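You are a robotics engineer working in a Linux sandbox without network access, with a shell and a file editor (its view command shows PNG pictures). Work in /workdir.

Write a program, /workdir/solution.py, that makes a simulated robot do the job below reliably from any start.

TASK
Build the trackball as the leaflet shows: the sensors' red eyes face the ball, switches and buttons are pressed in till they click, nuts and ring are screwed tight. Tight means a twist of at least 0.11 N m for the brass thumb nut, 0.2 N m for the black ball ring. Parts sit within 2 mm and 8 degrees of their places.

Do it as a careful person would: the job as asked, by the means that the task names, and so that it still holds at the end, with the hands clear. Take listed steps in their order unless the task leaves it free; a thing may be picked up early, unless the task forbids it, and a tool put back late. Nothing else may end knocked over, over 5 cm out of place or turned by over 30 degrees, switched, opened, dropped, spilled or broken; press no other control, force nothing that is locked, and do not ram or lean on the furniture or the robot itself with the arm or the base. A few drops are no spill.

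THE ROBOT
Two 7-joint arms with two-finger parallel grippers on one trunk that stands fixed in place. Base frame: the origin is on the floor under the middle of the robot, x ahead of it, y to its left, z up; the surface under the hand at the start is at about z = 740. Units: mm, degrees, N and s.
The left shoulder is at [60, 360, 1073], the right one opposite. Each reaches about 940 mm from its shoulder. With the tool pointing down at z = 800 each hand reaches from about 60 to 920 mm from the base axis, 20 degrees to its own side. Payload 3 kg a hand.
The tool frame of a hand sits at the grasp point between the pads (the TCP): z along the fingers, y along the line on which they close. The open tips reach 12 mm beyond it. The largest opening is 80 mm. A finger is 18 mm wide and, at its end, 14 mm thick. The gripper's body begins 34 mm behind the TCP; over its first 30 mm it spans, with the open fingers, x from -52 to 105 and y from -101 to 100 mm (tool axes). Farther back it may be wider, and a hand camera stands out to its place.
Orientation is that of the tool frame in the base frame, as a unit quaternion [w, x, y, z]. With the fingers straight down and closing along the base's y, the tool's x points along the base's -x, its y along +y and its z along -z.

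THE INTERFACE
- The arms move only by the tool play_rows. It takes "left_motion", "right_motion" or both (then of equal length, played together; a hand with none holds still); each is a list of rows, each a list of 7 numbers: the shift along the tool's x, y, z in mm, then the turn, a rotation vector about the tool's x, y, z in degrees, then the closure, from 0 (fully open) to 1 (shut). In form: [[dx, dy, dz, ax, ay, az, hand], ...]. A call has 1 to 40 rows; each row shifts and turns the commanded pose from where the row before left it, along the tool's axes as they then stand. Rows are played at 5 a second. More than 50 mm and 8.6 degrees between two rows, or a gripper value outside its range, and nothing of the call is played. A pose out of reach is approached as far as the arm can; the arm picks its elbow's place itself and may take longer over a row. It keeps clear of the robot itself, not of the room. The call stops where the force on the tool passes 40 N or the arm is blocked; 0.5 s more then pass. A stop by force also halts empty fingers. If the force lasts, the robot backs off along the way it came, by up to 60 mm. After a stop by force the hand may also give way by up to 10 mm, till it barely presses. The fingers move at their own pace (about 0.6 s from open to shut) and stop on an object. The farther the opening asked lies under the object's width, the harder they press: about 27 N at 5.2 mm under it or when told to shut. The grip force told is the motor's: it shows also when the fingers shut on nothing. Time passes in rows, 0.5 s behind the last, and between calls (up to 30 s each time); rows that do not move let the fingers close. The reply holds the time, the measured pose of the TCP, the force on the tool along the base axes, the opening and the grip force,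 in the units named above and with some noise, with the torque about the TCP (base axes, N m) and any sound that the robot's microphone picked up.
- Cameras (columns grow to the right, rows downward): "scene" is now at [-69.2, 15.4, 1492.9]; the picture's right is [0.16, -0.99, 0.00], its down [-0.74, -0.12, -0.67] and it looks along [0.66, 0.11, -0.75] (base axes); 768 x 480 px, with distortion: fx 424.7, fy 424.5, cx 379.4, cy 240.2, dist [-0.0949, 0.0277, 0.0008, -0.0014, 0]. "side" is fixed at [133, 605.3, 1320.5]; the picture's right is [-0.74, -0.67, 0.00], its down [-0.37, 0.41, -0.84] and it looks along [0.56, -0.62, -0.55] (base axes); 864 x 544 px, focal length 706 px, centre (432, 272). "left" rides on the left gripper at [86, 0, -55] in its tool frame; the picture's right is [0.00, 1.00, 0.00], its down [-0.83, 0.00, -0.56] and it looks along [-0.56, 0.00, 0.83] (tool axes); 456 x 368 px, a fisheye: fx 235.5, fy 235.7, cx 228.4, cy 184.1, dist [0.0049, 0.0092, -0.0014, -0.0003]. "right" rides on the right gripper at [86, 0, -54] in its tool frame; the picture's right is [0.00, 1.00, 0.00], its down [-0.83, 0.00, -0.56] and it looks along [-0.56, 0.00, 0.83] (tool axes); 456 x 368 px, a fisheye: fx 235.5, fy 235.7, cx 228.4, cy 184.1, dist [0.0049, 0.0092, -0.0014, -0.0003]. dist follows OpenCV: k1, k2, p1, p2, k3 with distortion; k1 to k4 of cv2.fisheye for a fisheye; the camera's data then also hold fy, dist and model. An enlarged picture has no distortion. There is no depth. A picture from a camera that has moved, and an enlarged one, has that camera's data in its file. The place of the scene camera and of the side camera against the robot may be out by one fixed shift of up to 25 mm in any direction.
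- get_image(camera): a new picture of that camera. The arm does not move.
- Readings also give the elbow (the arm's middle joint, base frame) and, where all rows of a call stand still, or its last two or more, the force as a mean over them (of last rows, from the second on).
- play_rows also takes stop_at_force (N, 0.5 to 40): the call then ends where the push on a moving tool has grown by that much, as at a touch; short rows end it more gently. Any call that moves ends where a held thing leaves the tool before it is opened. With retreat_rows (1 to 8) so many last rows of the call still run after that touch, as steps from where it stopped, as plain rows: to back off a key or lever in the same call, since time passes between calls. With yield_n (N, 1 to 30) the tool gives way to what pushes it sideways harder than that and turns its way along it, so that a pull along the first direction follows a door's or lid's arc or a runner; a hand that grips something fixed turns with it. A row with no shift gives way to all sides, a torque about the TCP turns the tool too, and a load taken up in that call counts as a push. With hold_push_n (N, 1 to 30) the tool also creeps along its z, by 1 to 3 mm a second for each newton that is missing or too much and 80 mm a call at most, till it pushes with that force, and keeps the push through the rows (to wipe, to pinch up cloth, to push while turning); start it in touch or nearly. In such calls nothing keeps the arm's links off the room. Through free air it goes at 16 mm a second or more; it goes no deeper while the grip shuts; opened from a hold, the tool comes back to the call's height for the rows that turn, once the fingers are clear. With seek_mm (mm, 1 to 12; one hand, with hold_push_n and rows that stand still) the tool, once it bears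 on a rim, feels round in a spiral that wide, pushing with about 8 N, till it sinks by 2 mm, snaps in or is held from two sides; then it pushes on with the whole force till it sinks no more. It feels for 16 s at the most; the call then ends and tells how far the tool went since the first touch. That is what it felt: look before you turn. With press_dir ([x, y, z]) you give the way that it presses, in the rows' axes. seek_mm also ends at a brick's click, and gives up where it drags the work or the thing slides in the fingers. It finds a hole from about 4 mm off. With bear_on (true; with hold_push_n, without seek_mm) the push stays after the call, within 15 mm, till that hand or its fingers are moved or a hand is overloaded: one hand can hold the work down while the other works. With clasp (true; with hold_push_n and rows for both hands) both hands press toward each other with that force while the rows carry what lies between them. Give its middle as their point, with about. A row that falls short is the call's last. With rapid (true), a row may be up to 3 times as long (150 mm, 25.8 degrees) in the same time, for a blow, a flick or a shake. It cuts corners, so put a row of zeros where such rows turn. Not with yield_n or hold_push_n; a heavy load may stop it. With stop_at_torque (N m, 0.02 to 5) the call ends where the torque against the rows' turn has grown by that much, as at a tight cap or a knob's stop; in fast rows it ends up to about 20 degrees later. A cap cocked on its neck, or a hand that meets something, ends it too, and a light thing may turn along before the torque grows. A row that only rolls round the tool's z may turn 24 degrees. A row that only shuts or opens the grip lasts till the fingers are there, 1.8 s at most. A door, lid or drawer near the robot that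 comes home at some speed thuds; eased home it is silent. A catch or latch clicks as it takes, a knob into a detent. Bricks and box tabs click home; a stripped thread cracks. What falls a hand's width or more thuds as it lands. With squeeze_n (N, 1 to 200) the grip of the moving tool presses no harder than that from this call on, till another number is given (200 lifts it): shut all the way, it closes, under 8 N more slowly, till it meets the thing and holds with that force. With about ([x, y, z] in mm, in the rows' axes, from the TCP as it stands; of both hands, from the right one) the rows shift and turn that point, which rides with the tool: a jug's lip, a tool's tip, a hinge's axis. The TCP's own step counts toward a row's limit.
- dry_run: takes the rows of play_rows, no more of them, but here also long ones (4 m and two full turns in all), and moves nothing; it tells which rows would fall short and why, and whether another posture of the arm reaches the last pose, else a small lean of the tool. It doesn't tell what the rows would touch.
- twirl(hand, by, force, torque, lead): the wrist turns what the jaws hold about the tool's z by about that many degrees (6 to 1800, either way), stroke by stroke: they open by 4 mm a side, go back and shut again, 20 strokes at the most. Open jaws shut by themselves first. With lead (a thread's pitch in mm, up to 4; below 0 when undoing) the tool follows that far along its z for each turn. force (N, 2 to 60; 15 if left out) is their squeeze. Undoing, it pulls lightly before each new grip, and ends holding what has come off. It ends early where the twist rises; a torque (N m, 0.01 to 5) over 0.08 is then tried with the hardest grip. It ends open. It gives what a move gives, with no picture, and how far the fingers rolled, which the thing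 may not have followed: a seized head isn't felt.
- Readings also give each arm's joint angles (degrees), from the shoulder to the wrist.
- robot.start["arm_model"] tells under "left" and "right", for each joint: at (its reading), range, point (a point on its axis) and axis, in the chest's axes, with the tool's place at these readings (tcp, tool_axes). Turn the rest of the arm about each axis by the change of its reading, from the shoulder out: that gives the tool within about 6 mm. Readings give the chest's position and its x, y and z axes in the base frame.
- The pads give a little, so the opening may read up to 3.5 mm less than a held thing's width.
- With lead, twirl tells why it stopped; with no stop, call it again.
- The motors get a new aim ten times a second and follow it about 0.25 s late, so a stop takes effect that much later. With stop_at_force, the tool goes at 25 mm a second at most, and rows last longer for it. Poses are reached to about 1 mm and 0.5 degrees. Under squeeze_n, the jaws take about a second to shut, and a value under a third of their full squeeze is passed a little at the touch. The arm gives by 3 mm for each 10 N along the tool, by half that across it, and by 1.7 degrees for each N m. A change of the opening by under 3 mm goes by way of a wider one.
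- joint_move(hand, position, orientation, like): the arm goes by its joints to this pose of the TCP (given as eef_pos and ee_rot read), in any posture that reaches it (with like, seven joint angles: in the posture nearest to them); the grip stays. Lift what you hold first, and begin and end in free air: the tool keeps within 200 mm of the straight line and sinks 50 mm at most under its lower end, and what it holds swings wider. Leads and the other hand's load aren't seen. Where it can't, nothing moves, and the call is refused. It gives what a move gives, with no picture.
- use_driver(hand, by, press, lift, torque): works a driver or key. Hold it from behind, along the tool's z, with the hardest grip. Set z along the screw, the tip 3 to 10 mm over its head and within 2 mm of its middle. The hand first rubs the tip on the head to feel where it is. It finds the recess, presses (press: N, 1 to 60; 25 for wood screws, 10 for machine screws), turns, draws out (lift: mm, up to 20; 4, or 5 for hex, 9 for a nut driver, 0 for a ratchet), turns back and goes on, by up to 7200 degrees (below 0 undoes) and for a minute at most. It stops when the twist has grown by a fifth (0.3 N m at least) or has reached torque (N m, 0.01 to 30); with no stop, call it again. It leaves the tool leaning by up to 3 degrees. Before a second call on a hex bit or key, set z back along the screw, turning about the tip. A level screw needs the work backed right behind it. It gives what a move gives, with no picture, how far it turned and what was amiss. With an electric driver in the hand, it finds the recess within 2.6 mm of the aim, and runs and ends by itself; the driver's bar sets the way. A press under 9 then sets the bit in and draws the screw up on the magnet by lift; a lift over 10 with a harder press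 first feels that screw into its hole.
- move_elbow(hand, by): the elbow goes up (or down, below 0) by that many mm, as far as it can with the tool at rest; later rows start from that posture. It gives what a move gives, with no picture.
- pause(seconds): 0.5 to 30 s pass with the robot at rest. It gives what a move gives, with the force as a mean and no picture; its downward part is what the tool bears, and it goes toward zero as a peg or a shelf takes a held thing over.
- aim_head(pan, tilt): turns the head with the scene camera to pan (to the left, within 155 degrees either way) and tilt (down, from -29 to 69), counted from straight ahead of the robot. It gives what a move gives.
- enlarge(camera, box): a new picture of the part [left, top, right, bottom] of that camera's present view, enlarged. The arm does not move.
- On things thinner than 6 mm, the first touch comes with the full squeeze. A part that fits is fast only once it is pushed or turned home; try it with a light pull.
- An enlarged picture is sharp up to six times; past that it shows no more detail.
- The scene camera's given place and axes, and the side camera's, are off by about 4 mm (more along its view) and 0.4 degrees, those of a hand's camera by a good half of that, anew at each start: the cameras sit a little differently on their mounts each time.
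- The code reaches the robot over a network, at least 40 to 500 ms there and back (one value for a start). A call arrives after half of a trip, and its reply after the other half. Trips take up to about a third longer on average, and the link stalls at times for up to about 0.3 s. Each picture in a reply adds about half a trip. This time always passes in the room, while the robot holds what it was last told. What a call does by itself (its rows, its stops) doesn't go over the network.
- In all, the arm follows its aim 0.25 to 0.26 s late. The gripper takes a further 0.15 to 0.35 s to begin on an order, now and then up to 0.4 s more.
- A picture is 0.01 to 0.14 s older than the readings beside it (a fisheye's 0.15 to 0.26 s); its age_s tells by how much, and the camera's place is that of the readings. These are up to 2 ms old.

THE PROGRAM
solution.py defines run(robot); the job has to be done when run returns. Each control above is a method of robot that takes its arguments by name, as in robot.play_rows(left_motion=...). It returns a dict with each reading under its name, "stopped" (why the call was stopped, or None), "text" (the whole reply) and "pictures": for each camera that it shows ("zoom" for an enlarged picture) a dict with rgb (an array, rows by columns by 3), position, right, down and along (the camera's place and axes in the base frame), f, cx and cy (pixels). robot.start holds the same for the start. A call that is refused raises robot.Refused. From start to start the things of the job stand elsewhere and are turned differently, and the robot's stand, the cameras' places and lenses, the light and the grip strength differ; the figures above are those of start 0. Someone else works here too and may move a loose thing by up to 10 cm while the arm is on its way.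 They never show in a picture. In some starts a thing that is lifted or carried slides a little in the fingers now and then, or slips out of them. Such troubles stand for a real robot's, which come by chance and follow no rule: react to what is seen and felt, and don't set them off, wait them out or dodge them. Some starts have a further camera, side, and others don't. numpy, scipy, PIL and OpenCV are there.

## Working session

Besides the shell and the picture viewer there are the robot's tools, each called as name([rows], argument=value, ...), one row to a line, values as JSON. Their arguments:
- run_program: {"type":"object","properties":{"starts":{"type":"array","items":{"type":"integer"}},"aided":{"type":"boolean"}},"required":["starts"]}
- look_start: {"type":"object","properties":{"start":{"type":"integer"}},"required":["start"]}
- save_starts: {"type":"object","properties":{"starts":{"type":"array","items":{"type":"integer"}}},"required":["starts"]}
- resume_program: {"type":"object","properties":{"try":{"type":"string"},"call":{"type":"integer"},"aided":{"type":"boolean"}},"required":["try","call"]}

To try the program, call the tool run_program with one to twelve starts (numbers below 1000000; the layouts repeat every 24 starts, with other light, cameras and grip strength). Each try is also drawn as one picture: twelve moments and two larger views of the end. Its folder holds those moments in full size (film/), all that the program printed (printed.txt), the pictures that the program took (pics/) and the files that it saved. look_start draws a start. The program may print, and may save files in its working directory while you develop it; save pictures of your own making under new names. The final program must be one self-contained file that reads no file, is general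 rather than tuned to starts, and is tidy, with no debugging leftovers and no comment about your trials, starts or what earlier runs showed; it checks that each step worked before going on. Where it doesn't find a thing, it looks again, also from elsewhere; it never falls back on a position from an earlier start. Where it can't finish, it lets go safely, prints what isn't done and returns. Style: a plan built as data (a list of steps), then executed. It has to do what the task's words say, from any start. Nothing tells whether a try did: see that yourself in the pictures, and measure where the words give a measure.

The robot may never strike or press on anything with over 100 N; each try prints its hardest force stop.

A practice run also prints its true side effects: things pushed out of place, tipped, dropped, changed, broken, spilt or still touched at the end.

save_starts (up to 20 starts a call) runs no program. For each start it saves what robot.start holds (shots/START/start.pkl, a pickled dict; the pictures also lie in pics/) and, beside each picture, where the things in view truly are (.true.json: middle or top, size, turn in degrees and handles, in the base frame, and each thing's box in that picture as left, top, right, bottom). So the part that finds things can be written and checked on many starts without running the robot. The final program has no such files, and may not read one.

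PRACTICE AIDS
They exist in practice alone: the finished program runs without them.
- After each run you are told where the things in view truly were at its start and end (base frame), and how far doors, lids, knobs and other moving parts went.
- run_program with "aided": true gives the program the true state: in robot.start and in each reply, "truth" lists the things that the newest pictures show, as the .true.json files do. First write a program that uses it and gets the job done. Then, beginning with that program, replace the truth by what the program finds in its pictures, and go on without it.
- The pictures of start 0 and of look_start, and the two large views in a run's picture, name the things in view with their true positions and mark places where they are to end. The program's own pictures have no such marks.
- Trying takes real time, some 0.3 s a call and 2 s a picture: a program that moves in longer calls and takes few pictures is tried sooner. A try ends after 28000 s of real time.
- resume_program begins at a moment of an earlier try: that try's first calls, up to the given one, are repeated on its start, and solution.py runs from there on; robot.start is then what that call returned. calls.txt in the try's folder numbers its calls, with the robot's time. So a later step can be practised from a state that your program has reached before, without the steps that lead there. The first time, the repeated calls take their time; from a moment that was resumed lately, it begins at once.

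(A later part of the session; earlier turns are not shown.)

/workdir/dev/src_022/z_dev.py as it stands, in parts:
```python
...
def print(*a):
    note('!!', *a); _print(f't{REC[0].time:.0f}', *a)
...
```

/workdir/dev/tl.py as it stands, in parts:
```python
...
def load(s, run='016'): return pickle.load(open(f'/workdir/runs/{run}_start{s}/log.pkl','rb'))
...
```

run_program(starts=[48,49,50,51,52,53,54,55,56,57,58,59], aided=true)

```text
start 48: the program ran to its end; ended at 1347 s after 730 calls; force stops 0; side effects: none; picture: runs/023_start48/film.png
truly, at the start (base frame, mm): steel roller middle [568.0, 138.0, 759.0], turned -90.0 degrees; steel roller middle [616.0, 138.0, 759.0], turned -90.0 degrees; steel roller middle [664.0, 138.0, 759.0], turned -90.0 degrees; blue sensor middle [745.0, -107.0, 757.0], turned -140.0 degrees; blue sensor middle [644.0, -209.0, 757.0], turned 175.0 degrees; grey scroll wheel middle [732.0, 138.0, 763.0], turned -90.0 degrees; trackball cover middle [603.0, -110.0, 762.0], turned 89.0 degrees; yellow ball middle [791.0, 195.0, 769.0], turned -137.0 degrees; teal click switch middle [495.0, 189.0, 749.0], turned -169.0 degrees; teal click switch middle [704.0, 339.0, 749.0], turned 129.0 degrees; brass thumb nut middle [566.0, 180.0, 756.0], turned 80.0 degrees; brass thumb nut middle [593.0, -210.0, 756.0], turned -56.0 degrees; brass thumb nut middle [741.0, -11.0, 756.0], turned 1.0 degrees; black ball ring middle [760.0, -166.0, 752.0], turned -90.0 degrees; red button middle [397.0, 170.0, 749.0], turned -17.0 degrees; red button middle [498.0, 286.0, 749.0], turned -108.0 degrees
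truly, at the end (base frame, mm): steel roller middle [649.0, 2.0, 769.0], turned -30.0 degrees; steel roller middle [648.0, 38.0, 769.0], turned -150.0 degrees; steel roller middle [680.0, 20.0, 769.0], turned -90.0 degrees; blue sensor middle [678.0, 52.0, 769.0], turned -30.0 degrees; blue sensor middle [678.0, -12.0, 769.0], turned -150.0 degrees; grey scroll wheel middle [600.0, 20.0, 776.0], turned -89.0 degrees; trackball cover middle [633.0, 20.0, 774.0], turned -90.0 degrees; yellow ball middle [659.0, 20.0, 786.0], turned -153.0 degrees; teal click switch middle [599.0, 50.0, 768.0], turned 90.0 degrees; teal click switch middle [600.0, -10.0, 768.0], turned 90.0 degrees; brass thumb nut middle [566.0, 20.0, 794.0], turned -167.0 degrees; brass thumb nut middle [700.0, -18.0, 794.0], turned -143.0 degrees; brass thumb nut middle [699.0, 58.0, 794.0], turned 82.0 degrees; black ball ring middle [659.0, 20.0, 790.0], turned -123.0 degrees; red button middle [599.0, 50.0, 786.0], turned -9.0 degrees; red button middle [599.0, -10.0, 786.0], turned 161.0 degrees
t302 switch 1: injected drop
t394 switch 2: injected drop
t435 switch 2: the hand met something 7 mm above the switch
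t475 switch 2: the hand met something 5 mm above the switch
t516 switch 2: the hand met something 5 mm above the switch
t801 thumb nut 2: injected drop
t1233 button 1: injected drop
t1347 The trackball is built.

start 49: the program ran to its end; ended at 698 s after 385 calls; force stops 0; side effects: none; picture: runs/023_start49/film.png
truly, at the start (base frame, mm): steel roller middle [568.0, 138.0, 759.0], turned -90.0 degrees; steel roller middle [616.0, 138.0, 759.0], turned -90.0 degrees; steel roller middle [664.0, 138.0, 759.0], turned -90.0 degrees; blue sensor middle [493.0, 69.0, 750.0], turned 81.0 degrees; blue sensor middle [779.0, 61.0, 757.0], turned 30.0 degrees; grey scroll wheel middle [732.0, 138.0, 763.0], turned -90.0 degrees; trackball cover middle [518.0, -115.0, 761.0], turned -105.0 degrees; yellow ball middle [776.0, 258.0, 769.0], turned 177.0 degrees; teal click switch middle [697.0, 320.0, 749.0], turned 110.0 degrees; teal click switch middle [664.0, 262.0, 755.0], turned -68.0 degrees; brass thumb nut middle [775.0, 173.0, 756.0], turned -154.0 degrees; brass thumb nut middle [730.0, 178.0, 756.0], turned -88.0 degrees; brass thumb nut middle [610.0, -216.0, 756.0], turned 129.0 degrees; black ball ring middle [680.0, -190.0, 752.0], turned -87.0 degrees; red button middle [495.0, 362.0, 749.0], turned -139.0 degrees; red button middle [508.0, 22.0, 754.0], turned 42.0 degrees
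truly, at the end (base frame, mm): steel roller middle [648.0, 3.0, 769.0], turned -30.0 degrees; steel roller middle [649.0, 38.0, 769.0], turned -150.0 degrees; steel roller middle [679.0, 21.0, 769.0], turned -90.0 degrees; blue sensor middle [677.0, -12.0, 769.0], turned -150.0 degrees; blue sensor middle [677.0, 53.0, 769.0], turned -30.0 degrees; grey scroll wheel middle [598.0, 21.0, 776.0], turned -90.0 degrees; trackball cover middle [518.0, -115.0, 761.0], turned -105.0 degrees; yellow ball middle [776.0, 258.0, 769.0], turned 177.0 degrees; teal click switch middle [697.0, 320.0, 749.0], turned 110.0 degrees; teal click switch middle [672.0, 191.0, 755.0], turned 56.0 degrees; brass thumb nut middle [775.0, 173.0, 756.0], turned -154.0 degrees; brass thumb nut middle [730.0, 178.0, 756.0], turned -88.0 degrees; brass thumb nut middle [610.0, -216.0, 756.0], turned 129.0 degrees; black ball ring middle [680.0, -190.0, 752.0], turned -87.0 degrees; red button middle [495.0, 362.0, 749.0], turned -139.0 degrees; red button middle [508.0, 22.0, 754.0], turned 42.0 degrees
t88 roller 2: injected drop
t278 sensor 2: injected drop
t382 scroll wheel: injected drop
t466 switch 1: the switch is no longer where it was
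t520 switch 1: injected drop
t565 switch 1: the hand met something 5 mm above the switch
t609 switch 1: the hand met something 5 mm above the switch
t651 switch 1: the hand met something 5 mm above the switch
t692 switch 1: the hand met something 5 mm above the switch
t698 Not done: switch 1, switch 2, look over the inside, cover, thumb nut 1, thumb nut 2, thumb nut 3, ball, ball ring, button 1, button 2, look over the trackball

start 50: the program ran to its end; ended at 1365 s after 749 calls; force stops 0; side effects: none; picture: runs/023_start50/film.png
truly, at the start (base frame, mm): steel roller middle [568.0, 138.0, 759.0], turned -90.0 degrees; steel roller middle [616.0, 138.0, 759.0], turned -90.0 degrees; steel roller middle [664.0, 138.0, 759.0], turned -90.0 degrees; blue sensor middle [634.0, -71.0, 757.0], turned -127.0 degrees; blue sensor middle [617.0, -170.0, 757.0], turned -15.0 degrees; grey scroll wheel middle [732.0, 138.0, 763.0], turned -90.0 degrees; trackball cover middle [524.0, -144.0, 762.0], turned -180.0 degrees; yellow ball middle [702.0, 278.0, 769.0], turned 68.0 degrees; teal click switch middle [762.0, 184.0, 755.0], turned -64.0 degrees; teal click switch middle [662.0, 188.0, 755.0], turned 93.0 degrees; brass thumb nut middle [785.0, -165.0, 756.0], turned 31.0 degrees; brass thumb nut middle [743.0, -223.0, 756.0], turned 102.0 degrees; brass thumb nut middle [490.0, -9.0, 749.0], turned 79.0 degrees; black ball ring middle [717.0, -109.0, 752.0], turned -48.0 degrees; red button middle [576.0, 328.0, 749.0], turned 27.0 degrees; red button middle [758.0, 18.0, 756.0], turned -42.0 degrees
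truly, at the end (base frame, mm): steel roller middle [649.0, 3.0, 769.0], turned -30.0 degrees; steel roller middle [649.0, 39.0, 769.0], turned -150.0 degrees; steel roller middle [680.0, 21.0, 769.0], turned -90.0 degrees; blue sensor middle [678.0, 53.0, 769.0], turned -30.0 degrees; blue sensor middle [678.0, -11.0, 769.0], turned -150.0 degrees; grey scroll wheel middle [600.0, 21.0, 776.0], turned -90.0 degrees; trackball cover middle [633.0, 20.0, 774.0], turned -90.0 degrees; yellow ball middle [659.0, 21.0, 786.0], turned 57.0 degrees; teal click switch middle [599.0, -9.0, 768.0], turned -91.0 degrees; teal click switch middle [599.0, 51.0, 768.0], turned -90.0 degrees; brass thumb nut middle [699.0, 59.0, 794.0], turned -155.0 degrees; brass thumb nut middle [699.0, -17.0, 794.0], turned -160.0 degrees; brass thumb nut middle [566.0, 21.0, 794.0], turned 153.0 degrees; black ball ring middle [659.0, 20.0, 790.0], turned -6.0 degrees; red button middle [599.0, -10.0, 786.0], turned 15.0 degrees; red button middle [599.0, 50.0, 786.0], turned 36.0 degrees
t291 switch 1: injected drop
t551 thumb nut 1: the right hand was stopped: stopped in row 2 (right hand): the arm was blocked (forearm on something outside); the commanded pose is now the measured one
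t1073 ball: injected drop
t1256 button 1: injected drop
t1365 The trackball is built.

start 51: the program ran to its end; ended at 1554 s after 887 calls; force stops 0; side effects: none; picture: runs/023_start51/film.png
truly, at the start (base frame, mm): steel roller middle [568.0, 38.0, 759.0], turned -90.0 degrees; steel roller middle [616.0, 38.0, 759.0], turned -90.0 degrees; steel roller middle [664.0, 38.0, 759.0], turned -90.0 degrees; blue sensor middle [500.0, 23.0, 749.0], turned 2.0 degrees; blue sensor middle [695.0, 62.0, 757.0], turned 70.0 degrees; grey scroll wheel middle [732.0, 38.0, 763.0], turned -90.0 degrees; trackball cover middle [618.0, -230.0, 762.0], turned -90.0 degrees; yellow ball middle [497.0, 140.0, 762.0], turned -113.0 degrees; teal click switch middle [477.0, 29.0, 749.0], turned -73.0 degrees; teal click switch middle [731.0, 90.0, 755.0], turned 47.0 degrees; brass thumb nut middle [799.0, -53.0, 756.0], turned 38.0 degrees; brass thumb nut middle [608.0, -328.0, 756.0], turned 140.0 degrees; brass thumb nut middle [799.0, -119.0, 756.0], turned -92.0 degrees; black ball ring middle [768.0, -293.0, 752.0], turned -124.0 degrees; red button middle [538.0, 217.0, 749.0], turned 138.0 degrees; red button middle [635.0, 255.0, 749.0], turned -53.0 degrees
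truly, at the end (base frame, mm): steel roller middle [637.0, -46.0, 769.0], turned -162.0 degrees; steel roller middle [664.0, -70.0, 769.0], turned -102.0 degrees; steel roller middle [630.0, -82.0, 769.0], turned -42.0 degrees; blue sensor middle [655.0, -101.0, 769.0], turned -162.0 degrees; blue sensor middle [669.0, -39.0, 769.0], turned -42.0 degrees; grey scroll wheel middle [585.0, -53.0, 776.0], turned -102.0 degrees; trackball cover middle [618.0, -60.0, 774.0], turned -102.0 degrees; yellow ball middle [644.0, -66.0, 786.0], turned -126.0 degrees; teal click switch middle [591.0, -24.0, 768.0], turned -102.0 degrees; teal click switch middle [579.0, -83.0, 768.0], turned -102.0 degrees; brass thumb nut middle [553.0, -46.0, 794.0], turned 55.0 degrees; brass thumb nut middle [675.0, -112.0, 794.0], turned 15.0 degrees; brass thumb nut middle [691.0, -37.0, 794.0], turned 98.0 degrees; black ball ring middle [644.0, -66.0, 790.0], turned -160.0 degrees; red button middle [591.0, -23.0, 786.0], turned 127.0 degrees; red button middle [579.0, -82.0, 786.0], turned -46.0 degrees
t62 roller 1: injected drop
t110 roller 1: the roller sticks on the chassis
t253 roller 3: the roller is no longer where it was
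t609 cover: injected drop
t801 thumb nut 1: the fingers shut to 0.0 mm on the nut
t816 thumb nut 1: the board and the chassis are not both to be seen
t832 thumb nut 1: the board and the chassis are not both to be seen
t879 thumb nut 1: there is no room to grip the nut
t917 thumb nut 1: the nut sticks on the chassis
t1430 button 1: injected drop
t1554 The trackball is built.

start 52: the program ran to its end; ended at 1354 s after 851 calls; force stops 0; side effects: none; picture: runs/023_start52/film.png
truly, at the start (base frame, mm): steel roller middle [568.0, 138.0, 759.0], turned -90.0 degrees; steel roller middle [616.0, 138.0, 759.0], turned -90.0 degrees; steel roller middle [664.0, 138.0, 759.0], turned -90.0 degrees; blue sensor middle [497.0, 141.0, 750.0], turned 6.0 degrees; blue sensor middle [724.0, -96.0, 757.0], turned -88.0 degrees; grey scroll wheel middle [732.0, 138.0, 763.0], turned -90.0 degrees; trackball cover middle [529.0, -142.0, 762.0], turned -29.0 degrees; yellow ball middle [491.0, 270.0, 762.0], turned -131.0 degrees; teal click switch middle [674.0, 180.0, 755.0], turned -143.0 degrees; teal click switch middle [701.0, 356.0, 749.0], turned 149.0 degrees; brass thumb nut middle [694.0, -201.0, 756.0], turned -12.0 degrees; brass thumb nut middle [783.0, 25.0, 756.0], turned 162.0 degrees; brass thumb nut middle [644.0, -87.0, 756.0], turned 38.0 degrees; black ball ring middle [774.0, -201.0, 752.0], turned -80.0 degrees; red button middle [511.0, 71.0, 752.0], turned 109.0 degrees; red button middle [783.0, 231.0, 756.0], turned -138.0 degrees
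truly, at the end (base frame, mm): steel roller middle [649.0, 38.0, 769.0], turned -150.0 degrees; steel roller middle [648.0, 2.0, 769.0], turned -30.0 degrees; steel roller middle [680.0, 20.0, 769.0], turned -90.0 degrees; blue sensor middle [432.0, -31.0, 749.0], turned -45.0 degrees; blue sensor middle [677.0, 52.0, 769.0], turned -30.0 degrees; grey scroll wheel middle [732.0, 138.0, 763.0], turned -90.0 degrees; trackball cover middle [529.0, -142.0, 762.0], turned -28.0 degrees; yellow ball middle [491.0, 270.0, 762.0], turned -131.0 degrees; teal click switch middle [674.0, 180.0, 755.0], turned -143.0 degrees; teal click switch middle [701.0, 356.0, 749.0], turned 149.0 degrees; brass thumb nut middle [694.0, -201.0, 756.0], turned -12.0 degrees; brass thumb nut middle [783.0, 25.0, 756.0], turned 162.0 degrees; brass thumb nut middle [644.0, -87.0, 756.0], turned 38.0 degrees; black ball ring middle [774.0, -201.0, 752.0], turned -79.0 degrees; red button middle [511.0, 71.0, 752.0], turned 109.0 degrees; red button middle [783.0, 231.0, 756.0], turned -138.0 degrees
t76 roller 2: injected drop
t265 sensor 2: injected drop
t499 sensor 2: the sensor can't be brought into a grip that fits
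t714 sensor 2: the sensor can't be brought into a grip that fits
t928 sensor 2: the sensor can't be brought into a grip that fits
t1141 sensor 2: the sensor can't be brought into a grip that fits
t1349 sensor 2: the sensor can't be brought into a grip that fits
t1354 Not done: sensor 2, scroll wheel, switch 1, switch 2, look over the inside, cover, thumb nut 1, thumb nut 2, thumb nut 3, ball, ball ring, button 1, button 2, look over the trackball

start 53: the program ran to its end; ended at 1505 s after 821 calls; force stops 0; side effects: none; picture: runs/023_start53/film.png
truly, at the start (base frame, mm): steel roller middle [568.0, 38.0, 759.0], turned -90.0 degrees; steel roller middle [616.0, 38.0, 759.0], turned -90.0 degrees; steel roller middle [664.0, 38.0, 759.0], turned -90.0 degrees; blue sensor middle [806.0, -150.0, 757.0], turned -68.0 degrees; blue sensor middle [804.0, -47.0, 757.0], turned 153.0 degrees; grey scroll wheel middle [732.0, 38.0, 763.0], turned -90.0 degrees; trackball cover middle [528.0, -266.0, 762.0], turned 113.0 degrees; yellow ball middle [506.0, 210.0, 762.0], turned 85.0 degrees; teal click switch middle [450.0, 93.0, 749.0], turned -65.0 degrees; teal click switch middle [660.0, 233.0, 749.0], turned -139.0 degrees; brass thumb nut middle [740.0, -120.0, 756.0], turned 2.0 degrees; brass thumb nut middle [735.0, -152.0, 756.0], turned -84.0 degrees; brass thumb nut middle [766.0, -20.0, 756.0], turned -177.0 degrees; black ball ring middle [747.0, -253.0, 752.0], turned -90.0 degrees; red button middle [660.0, 125.0, 758.0], turned -90.0 degrees; red button middle [653.0, 181.0, 758.0], turned 49.0 degrees
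truly, at the end (base frame, mm): steel roller middle [648.0, -97.0, 769.0], turned 150.0 degrees; steel roller middle [649.0, -61.0, 769.0], turned -150.0 degrees; steel roller middle [680.0, -79.0, 769.0], turned -91.0 degrees; blue sensor middle [677.0, -112.0, 769.0], turned -150.0 degrees; blue sensor middle [678.0, -48.0, 769.0], turned -30.0 degrees; grey scroll wheel middle [600.0, -79.0, 776.0], turned -90.0 degrees; trackball cover middle [633.0, -79.0, 774.0], turned -91.0 degrees; yellow ball middle [506.0, 210.0, 762.0], turned 85.0 degrees; teal click switch middle [599.0, -49.0, 768.0], turned -92.0 degrees; teal click switch middle [599.0, -109.0, 768.0], turned 89.0 degrees; brass thumb nut middle [658.0, -73.0, 768.0], turned -28.0 degrees; brass thumb nut middle [566.0, -79.0, 794.0], turned 144.0 degrees; brass thumb nut middle [700.0, -42.0, 794.0], turned 22.0 degrees; black ball ring middle [747.0, -253.0, 752.0], turned -90.0 degrees; red button middle [660.0, 125.0, 758.0], turned -90.0 degrees; red button middle [653.0, 181.0, 756.0], turned 50.0 degrees
t79 roller 2: injected drop
t164 roller 3: injected drop
t423 scroll wheel: injected drop
t556 switch 1: injected drop
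t744 thumb nut 1: injected drop
t1110 thumb nut 3: no loose nut is to be seen
t1190 thumb nut 3: no loose nut is to be seen
t1263 thumb nut 3: no loose nut is to be seen
t1333 thumb nut 3: no loose nut is to be seen
t1407 thumb nut 3: no loose nut is to be seen
t1496 thumb nut 3: no loose nut is to be seen
t1505 Not done: thumb nut 3, ball, ball ring, button 1, button 2, look over the trackball

start 54: the program ran to its end; ended at 1675 s after 790 calls; force stops 0; side effects: none; picture: runs/023_start54/film.png
truly, at the start (base frame, mm): steel roller middle [568.0, 38.0, 759.0], turned -90.0 degrees; steel roller middle [616.0, 38.0, 759.0], turned -90.0 degrees; steel roller middle [664.0, 38.0, 759.0], turned -90.0 degrees; blue sensor middle [749.0, 173.0, 757.0], turned -22.0 degrees; blue sensor middle [525.0, 25.0, 757.0], turned -113.0 degrees; grey scroll wheel middle [732.0, 38.0, 763.0], turned -90.0 degrees; trackball cover middle [591.0, -212.0, 762.0], turned 87.0 degrees; yellow ball middle [550.0, 115.0, 769.0], turned -62.0 degrees; teal click switch middle [548.0, 176.0, 755.0], turned -107.0 degrees; teal click switch middle [748.0, -8.0, 755.0], turned -165.0 degrees; brass thumb nut middle [799.0, 85.0, 756.0], turned 21.0 degrees; brass thumb nut middle [805.0, -95.0, 756.0], turned 93.0 degrees; brass thumb nut middle [497.0, -91.0, 749.0], turned 141.0 degrees; black ball ring middle [765.0, -295.0, 752.0], turned 164.0 degrees; red button middle [788.0, 131.0, 756.0], turned 14.0 degrees; red button middle [700.0, 219.0, 749.0], turned -90.0 degrees
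truly, at the end (base frame, mm): steel roller middle [644.0, -100.0, 769.0], turned 150.0 degrees; steel roller middle [645.0, -64.0, 769.0], turned 30.0 degrees; steel roller middle [676.0, -82.0, 769.0], turned -90.0 degrees; blue sensor middle [673.0, -114.0, 769.0], turned -150.0 degrees; blue sensor middle [674.0, -50.0, 769.0], turned -30.0 degrees; grey scroll wheel middle [595.0, -81.0, 776.0], turned -91.0 degrees; trackball cover middle [628.0, -81.0, 774.0], turned -91.0 degrees; yellow ball middle [655.0, -82.0, 786.0], turned -77.0 degrees; teal click switch middle [594.0, -111.0, 768.0], turned 89.0 degrees; teal click switch middle [595.0, -51.0, 768.0], turned -90.0 degrees; brass thumb nut middle [694.0, -120.0, 794.0], turned 123.0 degrees; brass thumb nut middle [695.0, -44.0, 794.0], turned -167.0 degrees; brass thumb nut middle [562.0, -81.0, 794.0], turned -15.0 degrees; black ball ring middle [654.0, -81.0, 790.0], turned 158.0 degrees; red button middle [594.0, -51.0, 786.0], turned -66.0 degrees; red button middle [594.0, -111.0, 786.0], turned 92.0 degrees
t98 roller 2: injected drop
t222 sensor 1: injected drop
t444 scroll wheel: no loose wheel is to be seen
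t663 cover: it stopped 3.0 mm short of its seat
t1340 ball ring: injected drop
t1549 button 2: injected drop
t1675 The trackball is built.

start 55: the program ran to its end; ended at 1258 s after 614 calls; force stops 0; side effects: none; picture: runs/023_start55/film.png
truly, at the start (base frame, mm): steel roller middle [568.0, 238.0, 759.0], turned -90.0 degrees; steel roller middle [616.0, 238.0, 759.0], turned -90.0 degrees; steel roller middle [664.0, 238.0, 759.0], turned -90.0 degrees; blue sensor middle [744.0, -135.0, 757.0], turned 177.0 degrees; blue sensor middle [650.0, 198.0, 757.0], turned 81.0 degrees; grey scroll wheel middle [732.0, 238.0, 763.0], turned -90.0 degrees; trackball cover middle [568.0, -7.0, 762.0], turned 87.0 degrees; yellow ball middle [501.0, 423.0, 762.0], turned -48.0 degrees; teal click switch middle [751.0, 163.0, 755.0], turned -45.0 degrees; teal click switch middle [500.0, 156.0, 749.0], turned 142.0 degrees; brass thumb nut middle [728.0, 42.0, 756.0], turned 131.0 degrees; brass thumb nut middle [738.0, 80.0, 756.0], turned -126.0 degrees; brass thumb nut middle [656.0, -121.0, 756.0], turned -124.0 degrees; black ball ring middle [760.0, -66.0, 752.0], turned -90.0 degrees; red button middle [505.0, 297.0, 749.0], turned 59.0 degrees; red button middle [501.0, 219.0, 754.0], turned 88.0 degrees
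truly, at the end (base frame, mm): steel roller middle [643.0, 102.0, 769.0], turned -30.0 degrees; steel roller middle [643.0, 138.0, 769.0], turned -150.0 degrees; steel roller middle [673.0, 121.0, 769.0], turned 90.0 degrees; blue sensor middle [672.0, 88.0, 769.0], turned -150.0 degrees; blue sensor middle [671.0, 152.0, 769.0], turned -31.0 degrees; grey scroll wheel middle [593.0, 120.0, 776.0], turned -89.0 degrees; trackball cover middle [627.0, 120.0, 774.0], turned -90.0 degrees; yellow ball middle [501.0, 423.0, 762.0], turned -48.0 degrees; teal click switch middle [593.0, 90.0, 768.0], turned -90.0 degrees; teal click switch middle [593.0, 150.0, 768.0], turned 90.0 degrees; brass thumb nut middle [717.0, 72.0, 756.0], turned 174.0 degrees; brass thumb nut middle [560.0, 120.0, 794.0], turned -111.0 degrees; brass thumb nut middle [656.0, -121.0, 756.0], turned -124.0 degrees; black ball ring middle [760.0, -66.0, 752.0], turned -90.0 degrees; red button middle [505.0, 297.0, 749.0], turned 59.0 degrees; red button middle [501.0, 219.0, 754.0], turned 88.0 degrees
t80 roller 1: injected drop
t507 switch 2: injected drop
t562 switch 2: the fingers shut to 0.0 mm on the switch
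t708 cover: the cover is no longer in the fingers
t830 thumb nut 1: injected drop
t1034 thumb nut 2: injected drop
t1080 thumb nut 2: the nut is no longer where it was
t1123 thumb nut 2: the nut is no longer where it was
t1166 thumb nut 2: the nut is no longer where it was
t1208 thumb nut 2: the nut is no longer where it was
t1249 thumb nut 2: the nut is no longer where it was
t1258 Not done: thumb nut 2, thumb nut 3, ball, ball ring, button 1, button 2, look over the trackball

start 56: the program ran to its end; ended at 609 s after 322 calls; force stops 0; side effects: none; picture: runs/023_start56/film.png
truly, at the start (base frame, mm): steel roller middle [568.0, 38.0, 759.0], turned -90.0 degrees; steel roller middle [616.0, 38.0, 759.0], turned -90.0 degrees; steel roller middle [664.0, 38.0, 759.0], turned -90.0 degrees; blue sensor middle [502.0, -131.0, 744.0], turned 62.0 degrees; blue sensor middle [707.0, -180.0, 757.0], turned 68.0 degrees; grey scroll wheel middle [732.0, 38.0, 763.0], turned -90.0 degrees; trackball cover middle [545.0, -231.0, 762.0], turned 84.0 degrees; yellow ball middle [660.0, 198.0, 773.0], turned -95.0 degrees; teal click switch middle [530.0, -98.0, 755.0], turned -45.0 degrees; teal click switch middle [470.0, -24.0, 749.0], turned -119.0 degrees; brass thumb nut middle [737.0, -117.0, 756.0], turned 76.0 degrees; brass thumb nut middle [764.0, -190.0, 756.0], turned -90.0 degrees; brass thumb nut middle [777.0, -102.0, 756.0], turned -4.0 degrees; black ball ring middle [760.0, -266.0, 752.0], turned -90.0 degrees; red button middle [511.0, 176.0, 752.0], turned 176.0 degrees; red button middle [745.0, 176.0, 756.0], turned -179.0 degrees
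truly, at the end (base frame, mm): steel roller middle [456.0, 71.0, 747.0], turned 164.0 degrees; steel roller middle [649.0, -62.0, 769.0], turned -150.0 degrees; steel roller middle [680.0, -80.0, 769.0], turned -90.0 degrees; blue sensor middle [502.0, -131.0, 744.0], turned 62.0 degrees; blue sensor middle [707.0, -180.0, 757.0], turned 68.0 degrees; grey scroll wheel middle [732.0, 38.0, 763.0], turned -90.0 degrees; trackball cover middle [545.0, -231.0, 762.0], turned 84.0 degrees; yellow ball middle [660.0, 198.0, 773.0], turned -95.0 degrees; teal click switch middle [530.0, -98.0, 755.0], turned -45.0 degrees; teal click switch middle [470.0, -24.0, 749.0], turned -119.0 degrees; brass thumb nut middle [737.0, -117.0, 756.0], turned 76.0 degrees; brass thumb nut middle [764.0, -190.0, 756.0], turned -90.0 degrees; brass thumb nut middle [777.0, -102.0, 756.0], turned -4.0 degrees; black ball ring middle [760.0, -266.0, 752.0], turned -90.0 degrees; red button middle [511.0, 176.0, 752.0], turned 176.0 degrees; red button middle [745.0, 176.0, 756.0], turned -179.0 degrees
t127 roller 3: injected drop
t220 roller 3: no loose roller is to be seen
t335 roller 3: no loose roller is to be seen
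t418 roller 3: no loose roller is to be seen
t503 roller 3: no loose roller is to be seen
t603 roller 3: no loose roller is to be seen
t609 Not done: roller 3, sensor 1, sensor 2, scroll wheel, switch 1, switch 2, look over the inside, cover, thumb nut 1, thumb nut 2, thumb nut 3, ball, ball ring, button 1, button 2, look over the trackball

start 57: the program ran to its end; ended at 1811 s after 1006 calls; force stops 0; side effects: none; picture: runs/023_start57/film.png
truly, at the start (base frame, mm): steel roller middle [618.0, 238.0, 759.0], turned -90.0 degrees; steel roller middle [666.0, 238.0, 759.0], turned -90.0 degrees; steel roller middle [714.0, 238.0, 759.0], turned -90.0 degrees; blue sensor middle [585.0, 274.0, 757.0], turned -126.0 degrees; blue sensor middle [784.0, 18.0, 757.0], turned -57.0 degrees; grey scroll wheel middle [782.0, 238.0, 763.0], turned -90.0 degrees; trackball cover middle [668.0, -30.0, 762.0], turned -90.0 degrees; yellow ball middle [649.0, 366.0, 769.0], turned -37.0 degrees; teal click switch middle [434.0, 311.0, 749.0], turned -93.0 degrees; teal click switch middle [749.0, 473.0, 749.0], turned 20.0 degrees; brass thumb nut middle [609.0, -114.0, 756.0], turned 38.0 degrees; brass thumb nut middle [688.0, -116.0, 756.0], turned -111.0 degrees; brass thumb nut middle [834.0, 99.0, 756.0], turned -63.0 degrees; black ball ring middle [800.0, -76.0, 752.0], turned -122.0 degrees; red button middle [809.0, 381.0, 757.0], turned -135.0 degrees; red button middle [555.0, 119.0, 753.0], turned 85.0 degrees
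truly, at the end (base frame, mm): steel roller middle [698.0, 100.0, 769.0], turned -30.0 degrees; steel roller middle [698.0, 136.0, 769.0], turned -150.0 degrees; steel roller middle [730.0, 118.0, 769.0], turned -90.0 degrees; blue sensor middle [727.0, 150.0, 769.0], turned -30.0 degrees; blue sensor middle [727.0, 86.0, 769.0], turned -150.0 degrees; grey scroll wheel middle [649.0, 119.0, 776.0], turned -90.0 degrees; trackball cover middle [682.0, 119.0, 774.0], turned -91.0 degrees; yellow ball middle [709.0, 118.0, 786.0], turned -53.0 degrees; teal click switch middle [649.0, 148.0, 768.0], turned 89.0 degrees; teal click switch middle [649.0, 88.0, 768.0], turned -91.0 degrees; brass thumb nut middle [749.0, 80.0, 794.0], turned -143.0 degrees; brass thumb nut middle [749.0, 156.0, 794.0], turned 43.0 degrees; brass thumb nut middle [616.0, 119.0, 794.0], turned 140.0 degrees; black ball ring middle [708.0, 118.0, 790.0], turned -128.0 degrees; red button middle [648.0, 89.0, 786.0], turned -155.0 degrees; red button middle [649.0, 149.0, 786.0], turned 23.0 degrees
t314 switch 1: injected drop
t522 switch 2: injected drop
t611 cover: injected drop
t660 cover: the right hand fell short of its aim
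t703 cover: the cover is no longer where it was
t791 cover: no loose cover is to be seen
t1095 thumb nut 2: injected drop
t1660 button 1: injected drop
t1747 button 2: injected drop
t1811 The trackball is built.

start 58: the program ran to its end; ended at 1228 s after 711 calls; force stops 0; side effects: none; picture: runs/023_start58/film.png
truly, at the start (base frame, mm): steel roller middle [568.0, 38.0, 759.0], turned -90.0 degrees; steel roller middle [616.0, 38.0, 759.0], turned -90.0 degrees; steel roller middle [664.0, 38.0, 759.0], turned -90.0 degrees; blue sensor middle [796.0, -43.0, 757.0], turned -39.0 degrees; blue sensor middle [792.0, -334.0, 757.0], turned -109.0 degrees; grey scroll wheel middle [732.0, 38.0, 763.0], turned -90.0 degrees; trackball cover middle [618.0, -230.0, 762.0], turned -90.0 degrees; yellow ball middle [504.0, 27.0, 762.0], turned -106.0 degrees; teal click switch middle [751.0, 170.0, 755.0], turned -138.0 degrees; teal click switch middle [513.0, 215.0, 749.0], turned -115.0 degrees; brass thumb nut middle [496.0, -101.0, 749.0], turned -63.0 degrees; brass thumb nut middle [592.0, -7.0, 756.0], turned 91.0 degrees; brass thumb nut middle [789.0, -192.0, 756.0], turned 9.0 degrees; black ball ring middle [780.0, -265.0, 752.0], turned -7.0 degrees; red button middle [432.0, 60.0, 749.0], turned -110.0 degrees; red button middle [506.0, 107.0, 749.0], turned 109.0 degrees
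truly, at the end (base frame, mm): steel roller middle [650.0, -97.0, 769.0], turned -30.0 degrees; steel roller middle [651.0, -60.0, 769.0], turned 30.0 degrees; steel roller middle [682.0, -79.0, 769.0], turned -90.0 degrees; blue sensor middle [680.0, -47.0, 769.0], turned -30.0 degrees; blue sensor middle [679.0, -111.0, 769.0], turned -150.0 degrees; grey scroll wheel middle [601.0, -78.0, 776.0], turned -90.0 degrees; trackball cover middle [635.0, -78.0, 774.0], turned -90.0 degrees; yellow ball middle [661.0, -79.0, 786.0], turned -122.0 degrees; teal click switch middle [601.0, -48.0, 768.0], turned -90.0 degrees; teal click switch middle [601.0, -108.0, 768.0], turned 90.0 degrees; brass thumb nut middle [568.0, -78.0, 794.0], turned 59.0 degrees; brass thumb nut middle [701.0, -41.0, 794.0], turned -172.0 degrees; brass thumb nut middle [701.0, -117.0, 794.0], turned -154.0 degrees; black ball ring middle [661.0, -78.0, 790.0], turned -19.0 degrees; red button middle [601.0, -108.0, 786.0], turned 158.0 degrees; red button middle [601.0, -48.0, 786.0], turned 156.0 degrees
t46 roller 1: injected drop
t1070 button 2: injected drop
t1228 The trackball is built.

start 59: the program ran to its end; ended at 612 s after 306 calls; force stops 0; side effects: none; picture: runs/023_start59/film.png
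truly, at the start (base frame, mm): steel roller middle [568.0, 38.0, 759.0], turned -90.0 degrees; steel roller middle [616.0, 38.0, 759.0], turned -90.0 degrees; steel roller middle [664.0, 38.0, 759.0], turned -90.0 degrees; blue sensor middle [804.0, -159.0, 757.0], turned 81.0 degrees; blue sensor middle [608.0, -7.0, 757.0], turned 72.0 degrees; grey scroll wheel middle [732.0, 38.0, 763.0], turned -90.0 degrees; trackball cover middle [539.0, -246.0, 762.0], turned -133.0 degrees; yellow ball middle [491.0, 79.0, 762.0], turned -138.0 degrees; teal click switch middle [512.0, -129.0, 752.0], turned -22.0 degrees; teal click switch middle [679.0, -165.0, 755.0], turned 22.0 degrees; brass thumb nut middle [751.0, -99.0, 756.0], turned 83.0 degrees; brass thumb nut middle [703.0, -230.0, 756.0], turned -156.0 degrees; brass thumb nut middle [508.0, -58.0, 749.0], turned 91.0 degrees; black ball ring middle [740.0, -293.0, 752.0], turned 87.0 degrees; red button middle [596.0, 241.0, 749.0], turned 52.0 degrees; red button middle [644.0, 217.0, 749.0], turned -91.0 degrees
truly, at the end (base frame, mm): steel roller middle [432.0, -105.0, 747.0], turned -63.0 degrees; steel roller middle [649.0, -62.0, 769.0], turned -149.0 degrees; steel roller middle [680.0, -79.0, 769.0], turned -90.0 degrees; blue sensor middle [804.0, -159.0, 757.0], turned 81.0 degrees; blue sensor middle [608.0, -7.0, 757.0], turned 72.0 degrees; grey scroll wheel middle [732.0, 38.0, 763.0], turned -90.0 degrees; trackball cover middle [539.0, -246.0, 762.0], turned -133.0 degrees; yellow ball middle [491.0, 79.0, 762.0], turned -138.0 degrees; teal click switch middle [512.0, -129.0, 752.0], turned -22.0 degrees; teal click switch middle [679.0, -165.0, 755.0], turned 22.0 degrees; brass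 thumb nut middle [751.0, -99.0, 756.0], turned 83.0 degrees; brass thumb nut middle [703.0, -230.0, 756.0], turned -156.0 degrees; brass thumb nut middle [508.0, -58.0, 749.0], turned 91.0 degrees; black ball ring middle [740.0, -293.0, 752.0], turned 87.0 degrees; red button middle [596.0, 241.0, 749.0], turned 52.0 degrees; red button middle [644.0, 217.0, 749.0], turned -91.0 degrees
t122 roller 3: injected drop
t247 roller 3: no loose roller is to be seen
t330 roller 3: no loose roller is to be seen
t418 roller 3: no loose roller is to be seen
t508 roller 3: no loose roller is to be seen
t603 roller 3: no loose roller is to be seen
t612 Not done: roller 3, sensor 1, sensor 2, scroll wheel, switch 1, switch 2, look over the inside, cover, thumb nut 1, thumb nut 2, thumb nut 3, ball, ball ring, button 1, button 2, look over the trackball
```

```bash
cd /workdir/dev; grep -n -B12 -A5 'arm was blocked (forearm on something outside); the commanded pose is now the measured one$' /workdir/runs/023_start50/trace.txt | cut -c1-230 | tail -22; cat t26.py; N=$(grep -m1 'blocked' /workdir/runs/023_start50/trace.txt | sed -E 's/\[([0-9]+) .*/\1/'); python3 t26.py 023_start50 right $((N-14)) $((N+4))
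```

```text
187-[316 t523]   chassis q0.85 354 [632.63  20.15 759.36  -0.01   0.01   0.18]
188-[316 t523]   goal [658.74  56.27 789.71] tilt 0.3 off [  0.76 -88.87  43.09]
189-[318 t527]      l {'stop_at_force': 6} [658.3, 56.9, 804.0] F [-0.1, 0.8, -1.3] Tz 0.0 w 29.3 
190-[319 t527]   load True q0.98 [ 26.11 -36.15   4.8 ] w 29.3 tilt 0.5
191-[320 t527]   chassis q0.00 0 [632.63  20.15 759.36  -0.01   0.01   0.18]
192-[320 t527]   goal [658.67  56.35 789.87] tilt 0.3 off [-0.37  0.55 14.13]
193-[321 t531]      l {'stop_at_force': 5} [658.4, 55.5, 789.9] F [-0.1, -0.6, 0.3] Tz -0.1 w 29.3 stopped in row 9 (left hand): the force 
194-[324 t534]   chassis q0.91 230 [632.82  19.57 759.03   0.06  -0.09   0.22]
195-[324 t534]   sits cover True q0.97 284 [-0.04 -0.08 -0.13  0.06 -0.17  0.09]
196-[324 t534] == fit thumb nut 1
197-[328 t542]   recognise nut 2 q0.97 [490.04  -8.47 749.11] tilt 89
198-[330 t547]   grasp right c157 [484.88  -7.54 756.39] tilt35 wind-95 w18 op34 direct False
199:[331 t551]      r {} [461.0, -382.3, 958.4] F [0.0, -0.1, 0.3] Tz -0.01 w 33.6 the right forearm leant on something, up to 44 N | hardest press of base, trunk or arm so far: 34 N | stopped in row 2 (right hand): the arm was bl
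200:[331 t551] !! thumb nut 1: the right hand was stopped: stopped in row 2 (right hand): the arm was blocked (forearm on something outside); the commanded pose is now the measured one
201-[331 t551] == recover thumb nut 1
202-[332 t553]     elbow {'hand': 'right', 'by': 150} [56.8, -407.4, 1394.3] right hand out of reach, approached as far as the arm can: row 1 | hardest press of base, trunk or a
203-[333 t557]      r {} [639.6, -231.0, 1099.5] F [-1.0, 0.1, -0.1] Tz 0.0 w 69.8 hardest press of base, trunk or arm so far: 34 N
204-[334 t562]      l {} [640.3, 229.0, 1100.0] F [-0.3, -0.3, -0.3] Tz -0.01 w 70.3 hardest press of base, trunk or arm so far: 34 N
205-[342 t562] stock True [632.01  18.82 759.38  -0.     0.    -0.01] [('ball', 705, 281, 0.91), ('ring', 721, -108, 0.91), ('button', 577, 329, 0.95), ('button', 762, 20, 0.72), ('nut', 746, -223, 0.93), ('nut', 787, -165, 0.85),
from rp import *
r=Run(sys.argv[1]); h=sys.argv[2]
for n in range(int(sys.argv[3]),int(sys.argv[4])):
    name,k,rep=r.log[n]
    if isinstance(rep,dict) and (h+'_motion' in k and name=='play_rows' or k.get('hand')==h):
        T=r.tool(n,h); print(n,name[:4],T[:3,3].round(),'tilt%.0f yaw%.0f'%(tool_tilt(T),tool_yaw(T)),'elb',np.round(rep[h+'_elbow']),np.round(rep[h+'_joint angles']).astype(int))
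331 play [ 461. -382.  958.] tilt0 yaw90 elb [  51. -513. 1358.] [ 59 -32 -64 151 -38  50 -65]
332 move [ 461. -382.  958.] tilt0 yaw90 elb [  57. -407. 1394.] [ 25 -17 -30 153 -12  42 -84]
333 play [ 640. -231. 1100.] tilt12 yaw-0 elb [ 212. -308. 1355.] [ 28  15 -19  93   7  84   8]
```

```bash
cd /workdir/dev; python3 t26.py 023_start50 right 0 335; python3 - <<'E'
import pickle,numpy as np
np.set_printoptions(precision=1,suppress=True,linewidth=200)
L,_=pickle.load(open('/workdir/runs/023_start50/log.pkl','rb'))
for n in (329,330,331):
    print(n,L[n][0],np.array(L[n][1].get('right_motion',L[n][1].get('left_motion')))[:6]); print([x for x in L[n][2]['text'].split('truth')[0].split('\n') if not x.startswith(('left','chest','head'))])
for n in range(10,332,12):
    if 'right_elbow' in L[n][2]: print(n,L[n][2]['right_elbow'],L[n][2]['right_joint angles'])
E
grep -l 'leant\|hardest press' /workdir/runs/02[123]_start*/trace.txt
```

```text
1 play [ 642. -232. 1100.] tilt12 yaw0 elb [ 218. -330. 1356.] [10 15  2 93  2 84 11]
2 play [ 641. -231. 1100.] tilt12 yaw0 elb [ 218. -330. 1358.] [10 15  2 93  2 84 12]
14 play [ 457. -378.  960.] tilt0 yaw90 elb [  53. -372. 1401.] [  5 -16  -8 154  -3  42 -90]
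15 play [ 460. -382.  961.] tilt0 yaw90 elb [  55. -373. 1400.] [  4 -16  -8 154  -4  42 -90]
114 play [ 620. -170.  841.] tilt0 yaw70 elb [ 264. -291. 1319.] [ 18  27   1 118  -1  35 -51]
116 play [ 620. -170.  842.] tilt0 yaw-40 elb [ 247. -246. 1313.] [ 38  28 -19 118  16  36  48]
119 play [ 617. -171.  804.] tilt1 yaw75 elb [ 285. -291. 1299.] [ 15  31   4 118  -5  30 -53]
121 play [ 618. -169.  791.] tilt0 yaw75 elb [ 292. -293. 1296.] [ 15  33   4 118  -5  29 -53]
122 play [ 618. -170.  773.] tilt1 yaw75 elb [ 300. -286. 1280.] [ 16  36   2 117  -4  28 -53]
123 play [ 617. -169.  772.] tilt0 yaw75 elb [ 301. -287. 1285.] [ 16  36   3 117  -4  27 -53]
124 play [ 617. -169.  774.] tilt0 yaw75 elb [ 301. -288. 1285.] [ 16  35   3 117  -4  28 -54]
125 play [ 617. -169.  774.] tilt0 yaw76 elb [ 301. -288. 1285.] [ 16  35   3 117  -4  28 -54]
126 play [ 617. -168.  808.] tilt0 yaw76 elb [ 284. -293. 1304.] [ 15  31   4 118  -4  31 -54]
128 play [678. -13. 829.] tilt0 yaw-59 elb [ 282. -178. 1230.] [ 45  48 -20  87  19  49  78]
131 play [678. -13. 829.] tilt1 yaw-59 elb [ 282. -179. 1231.] [ 45  47 -19  87  19  49  78]
132 play [678. -13. 799.] tilt1 yaw-59 elb [ 289. -173. 1213.] [ 44  51 -18  86  20  47  78]
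135 play [678. -12. 791.] tilt1 yaw-59 elb [ 293. -173. 1210.] [ 44  51 -18  86  21  46  77]
136 play [678. -12. 786.] tilt0 yaw-59 elb [ 292. -174. 1205.] [ 44  52 -18  85  20  46  78]
137 play [678. -12. 786.] tilt0 yaw-59 elb [ 292. -174. 1205.] [ 44  52 -18  85  20  46  78]
138 play [678. -13. 836.] tilt0 yaw-59 elb [ 281. -180. 1232.] [ 45  47 -19  87  19  50  78]
140 play [ 460. -381.  959.] tilt0 yaw90 elb [  54. -401. 1398.] [ 20 -17 -24 154 -10  42 -85]
183 play [ 641. -229. 1101.] tilt12 yaw-0 elb [ 214. -314. 1359.] [ 24  15 -14  92   6  85   9]
192 play [ 461. -381.  960.] tilt0 yaw90 elb [  55. -392. 1398.] [ 18 -16 -22 154  -8  42 -87]
331 play [ 461. -382.  958.] tilt0 yaw90 elb [  51. -513. 1358.] [ 59 -32 -64 151 -38  50 -65]
332 move [ 461. -382.  958.] tilt0 yaw90 elb [  57. -407. 1394.] [ 25 -17 -30 153 -12  42 -84]
333 play [ 640. -231. 1100.] tilt12 yaw-0 elb [ 212. -308. 1355.] [ 28  15 -19  93   7  84   8]
329 play_rows [[  0.    0.    0.   -0.   -0.    0.    0.2]
 [ 36.4  -9.1 -11.4  -0.   -0.   -0.9   0.2]
 [ 36.5  -8.5 -11.4  -0.   -0.   -0.9   0.2]
 [ 36.6  -7.9 -11.4  -0.   -0.   -0.9   0.2]
 [ 36.7  -7.4 -11.4  -0.   -0.   -0.9   0.2]
 [ 36.8  -6.8 -11.4  -0.   -0.   -0.9   0.2]]
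['time: 547.4', 'right_eef_pos: [460.7, -381.1, 959.5]', 'right_ee_rot: [0.001, -0.706, 0.708, 0.001]', 'right_force: [-0.3, 0.3, 0.5]', 'right_mean force: [-0.13, 0.1, -0.07]', 'right_torque: [0.02, -0.02, 0.02]', 'right_width: 69.6', 'right_grasp_force: 0.0', 'right_joint angles: [17.5, -16.2, -21.5, 153.6, -8.5, 41.8, -86.6]', 'right_elbow: [56.7, -390.8, 1396.9]']
330 dry_run [[  0.    0.   -0.    0.   -0.    0.    0.1]
 [-62.2  -3.9  21.5   5.9   0.2  16.7   0.1]
 [-60.5  16.2  20.6   5.7  -1.5  16.7   0.1]
 [-52.5  34.8  19.5   5.1  -3.1  16.7   0.1]
 [-39.   49.9  18.3   4.   -4.4  16.7   0.1]
 [-21.5  60.   16.8   2.5  -5.4  16.7   0.1]]
['every row is in reach']
331 play_rows [[  0.    0.   -0.    0.   -0.    0.    0.6]
 [-23.3  -1.5   8.1   2.2   0.3   6.3   0.6]
 [-23.4   1.4   7.9   2.2   0.    6.3   0.6]
 [-23.1   4.2   7.8   2.2  -0.2   6.3   0.6]
 [-22.4   7.    7.7   2.2  -0.4   6.3   0.6]
 [-21.5   9.7   7.5   2.1  -0.7   6.3   0.6]]
['time: 551.3', 'right_eef_pos: [461.0, -382.3, 958.4]', 'right_ee_rot: [0.0, -0.706, 0.708, 0.0]', 'right_force: [0.0, -0.1, 0.3]', 'right_torque: [0.0, -0.02, -0.01]', 'right_width: 33.6', 'right_grasp_force: 0.0', 'right_joint angles: [58.8, -31.6, -64.3, 151.4, -37.9, 50.2, -65.1]', 'right_elbow: [51.2, -513.1, 1358.3]', "right joints allow a turn about the tool's z of: [200.0, -160.0]", 'the right forearm leant on something, up to 44 N', 'hardest press of base, trunk or arm so far: 34 N', 'stops so far: 1', 'stopped in row 2 (right hand): the arm was blocked (forearm on something outside); the commanded pose is now the measured one']
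46 [54.9, -373.0, 1399.6] [4.5, -15.6, -7.8, 153.7, -3.5, 41.7, -90.4]
70 [54.9, -373.0, 1399.6] [4.5, -15.6, -7.9, 153.7, -3.5, 41.7, -90.4]
166 [54.0, -400.8, 1397.5] [20.3, -16.8, -24.3, 153.8, -10.0, 41.9, -85.4]
178 [54.0, -400.8, 1397.5] [20.3, -16.8, -24.2, 153.8, -10.0, 41.9, -85.4]
202 [54.9, -391.9, 1398.0] [17.6, -16.2, -21.5, 153.6, -8.5, 41.8, -86.6]
238 [54.9, -391.9, 1398.0] [17.6, -16.2, -21.5, 153.6, -8.5, 41.8, -86.6]
250 [54.9, -391.9, 1398.0] [17.6, -16.2, -21.5, 153.6, -8.5, 41.8, -86.6]
262 [54.8, -392.8, 1397.0] [17.6, -16.2, -21.5, 153.6, -8.5, 41.8, -86.6]
286 [56.9, -393.6, 1396.9] [17.6, -16.2, -21.5, 153.6, -8.5, 41.8, -86.6]
298 [56.9, -393.6, 1396.9] [17.6, -16.2, -21.5, 153.6, -8.5, 41.8, -86.6]
310 [56.9, -393.6, 1396.9] [17.6, -16.2, -21.5, 153.6, -8.5, 41.8, -86.6]
322 [56.7, -390.8, 1396.9] [17.6, -16.2, -21.5, 153.6, -8.5, 41.8, -86.6]
/workdir/runs/021_start7/trace.txt
/workdir/runs/023_start50/trace.txt
```

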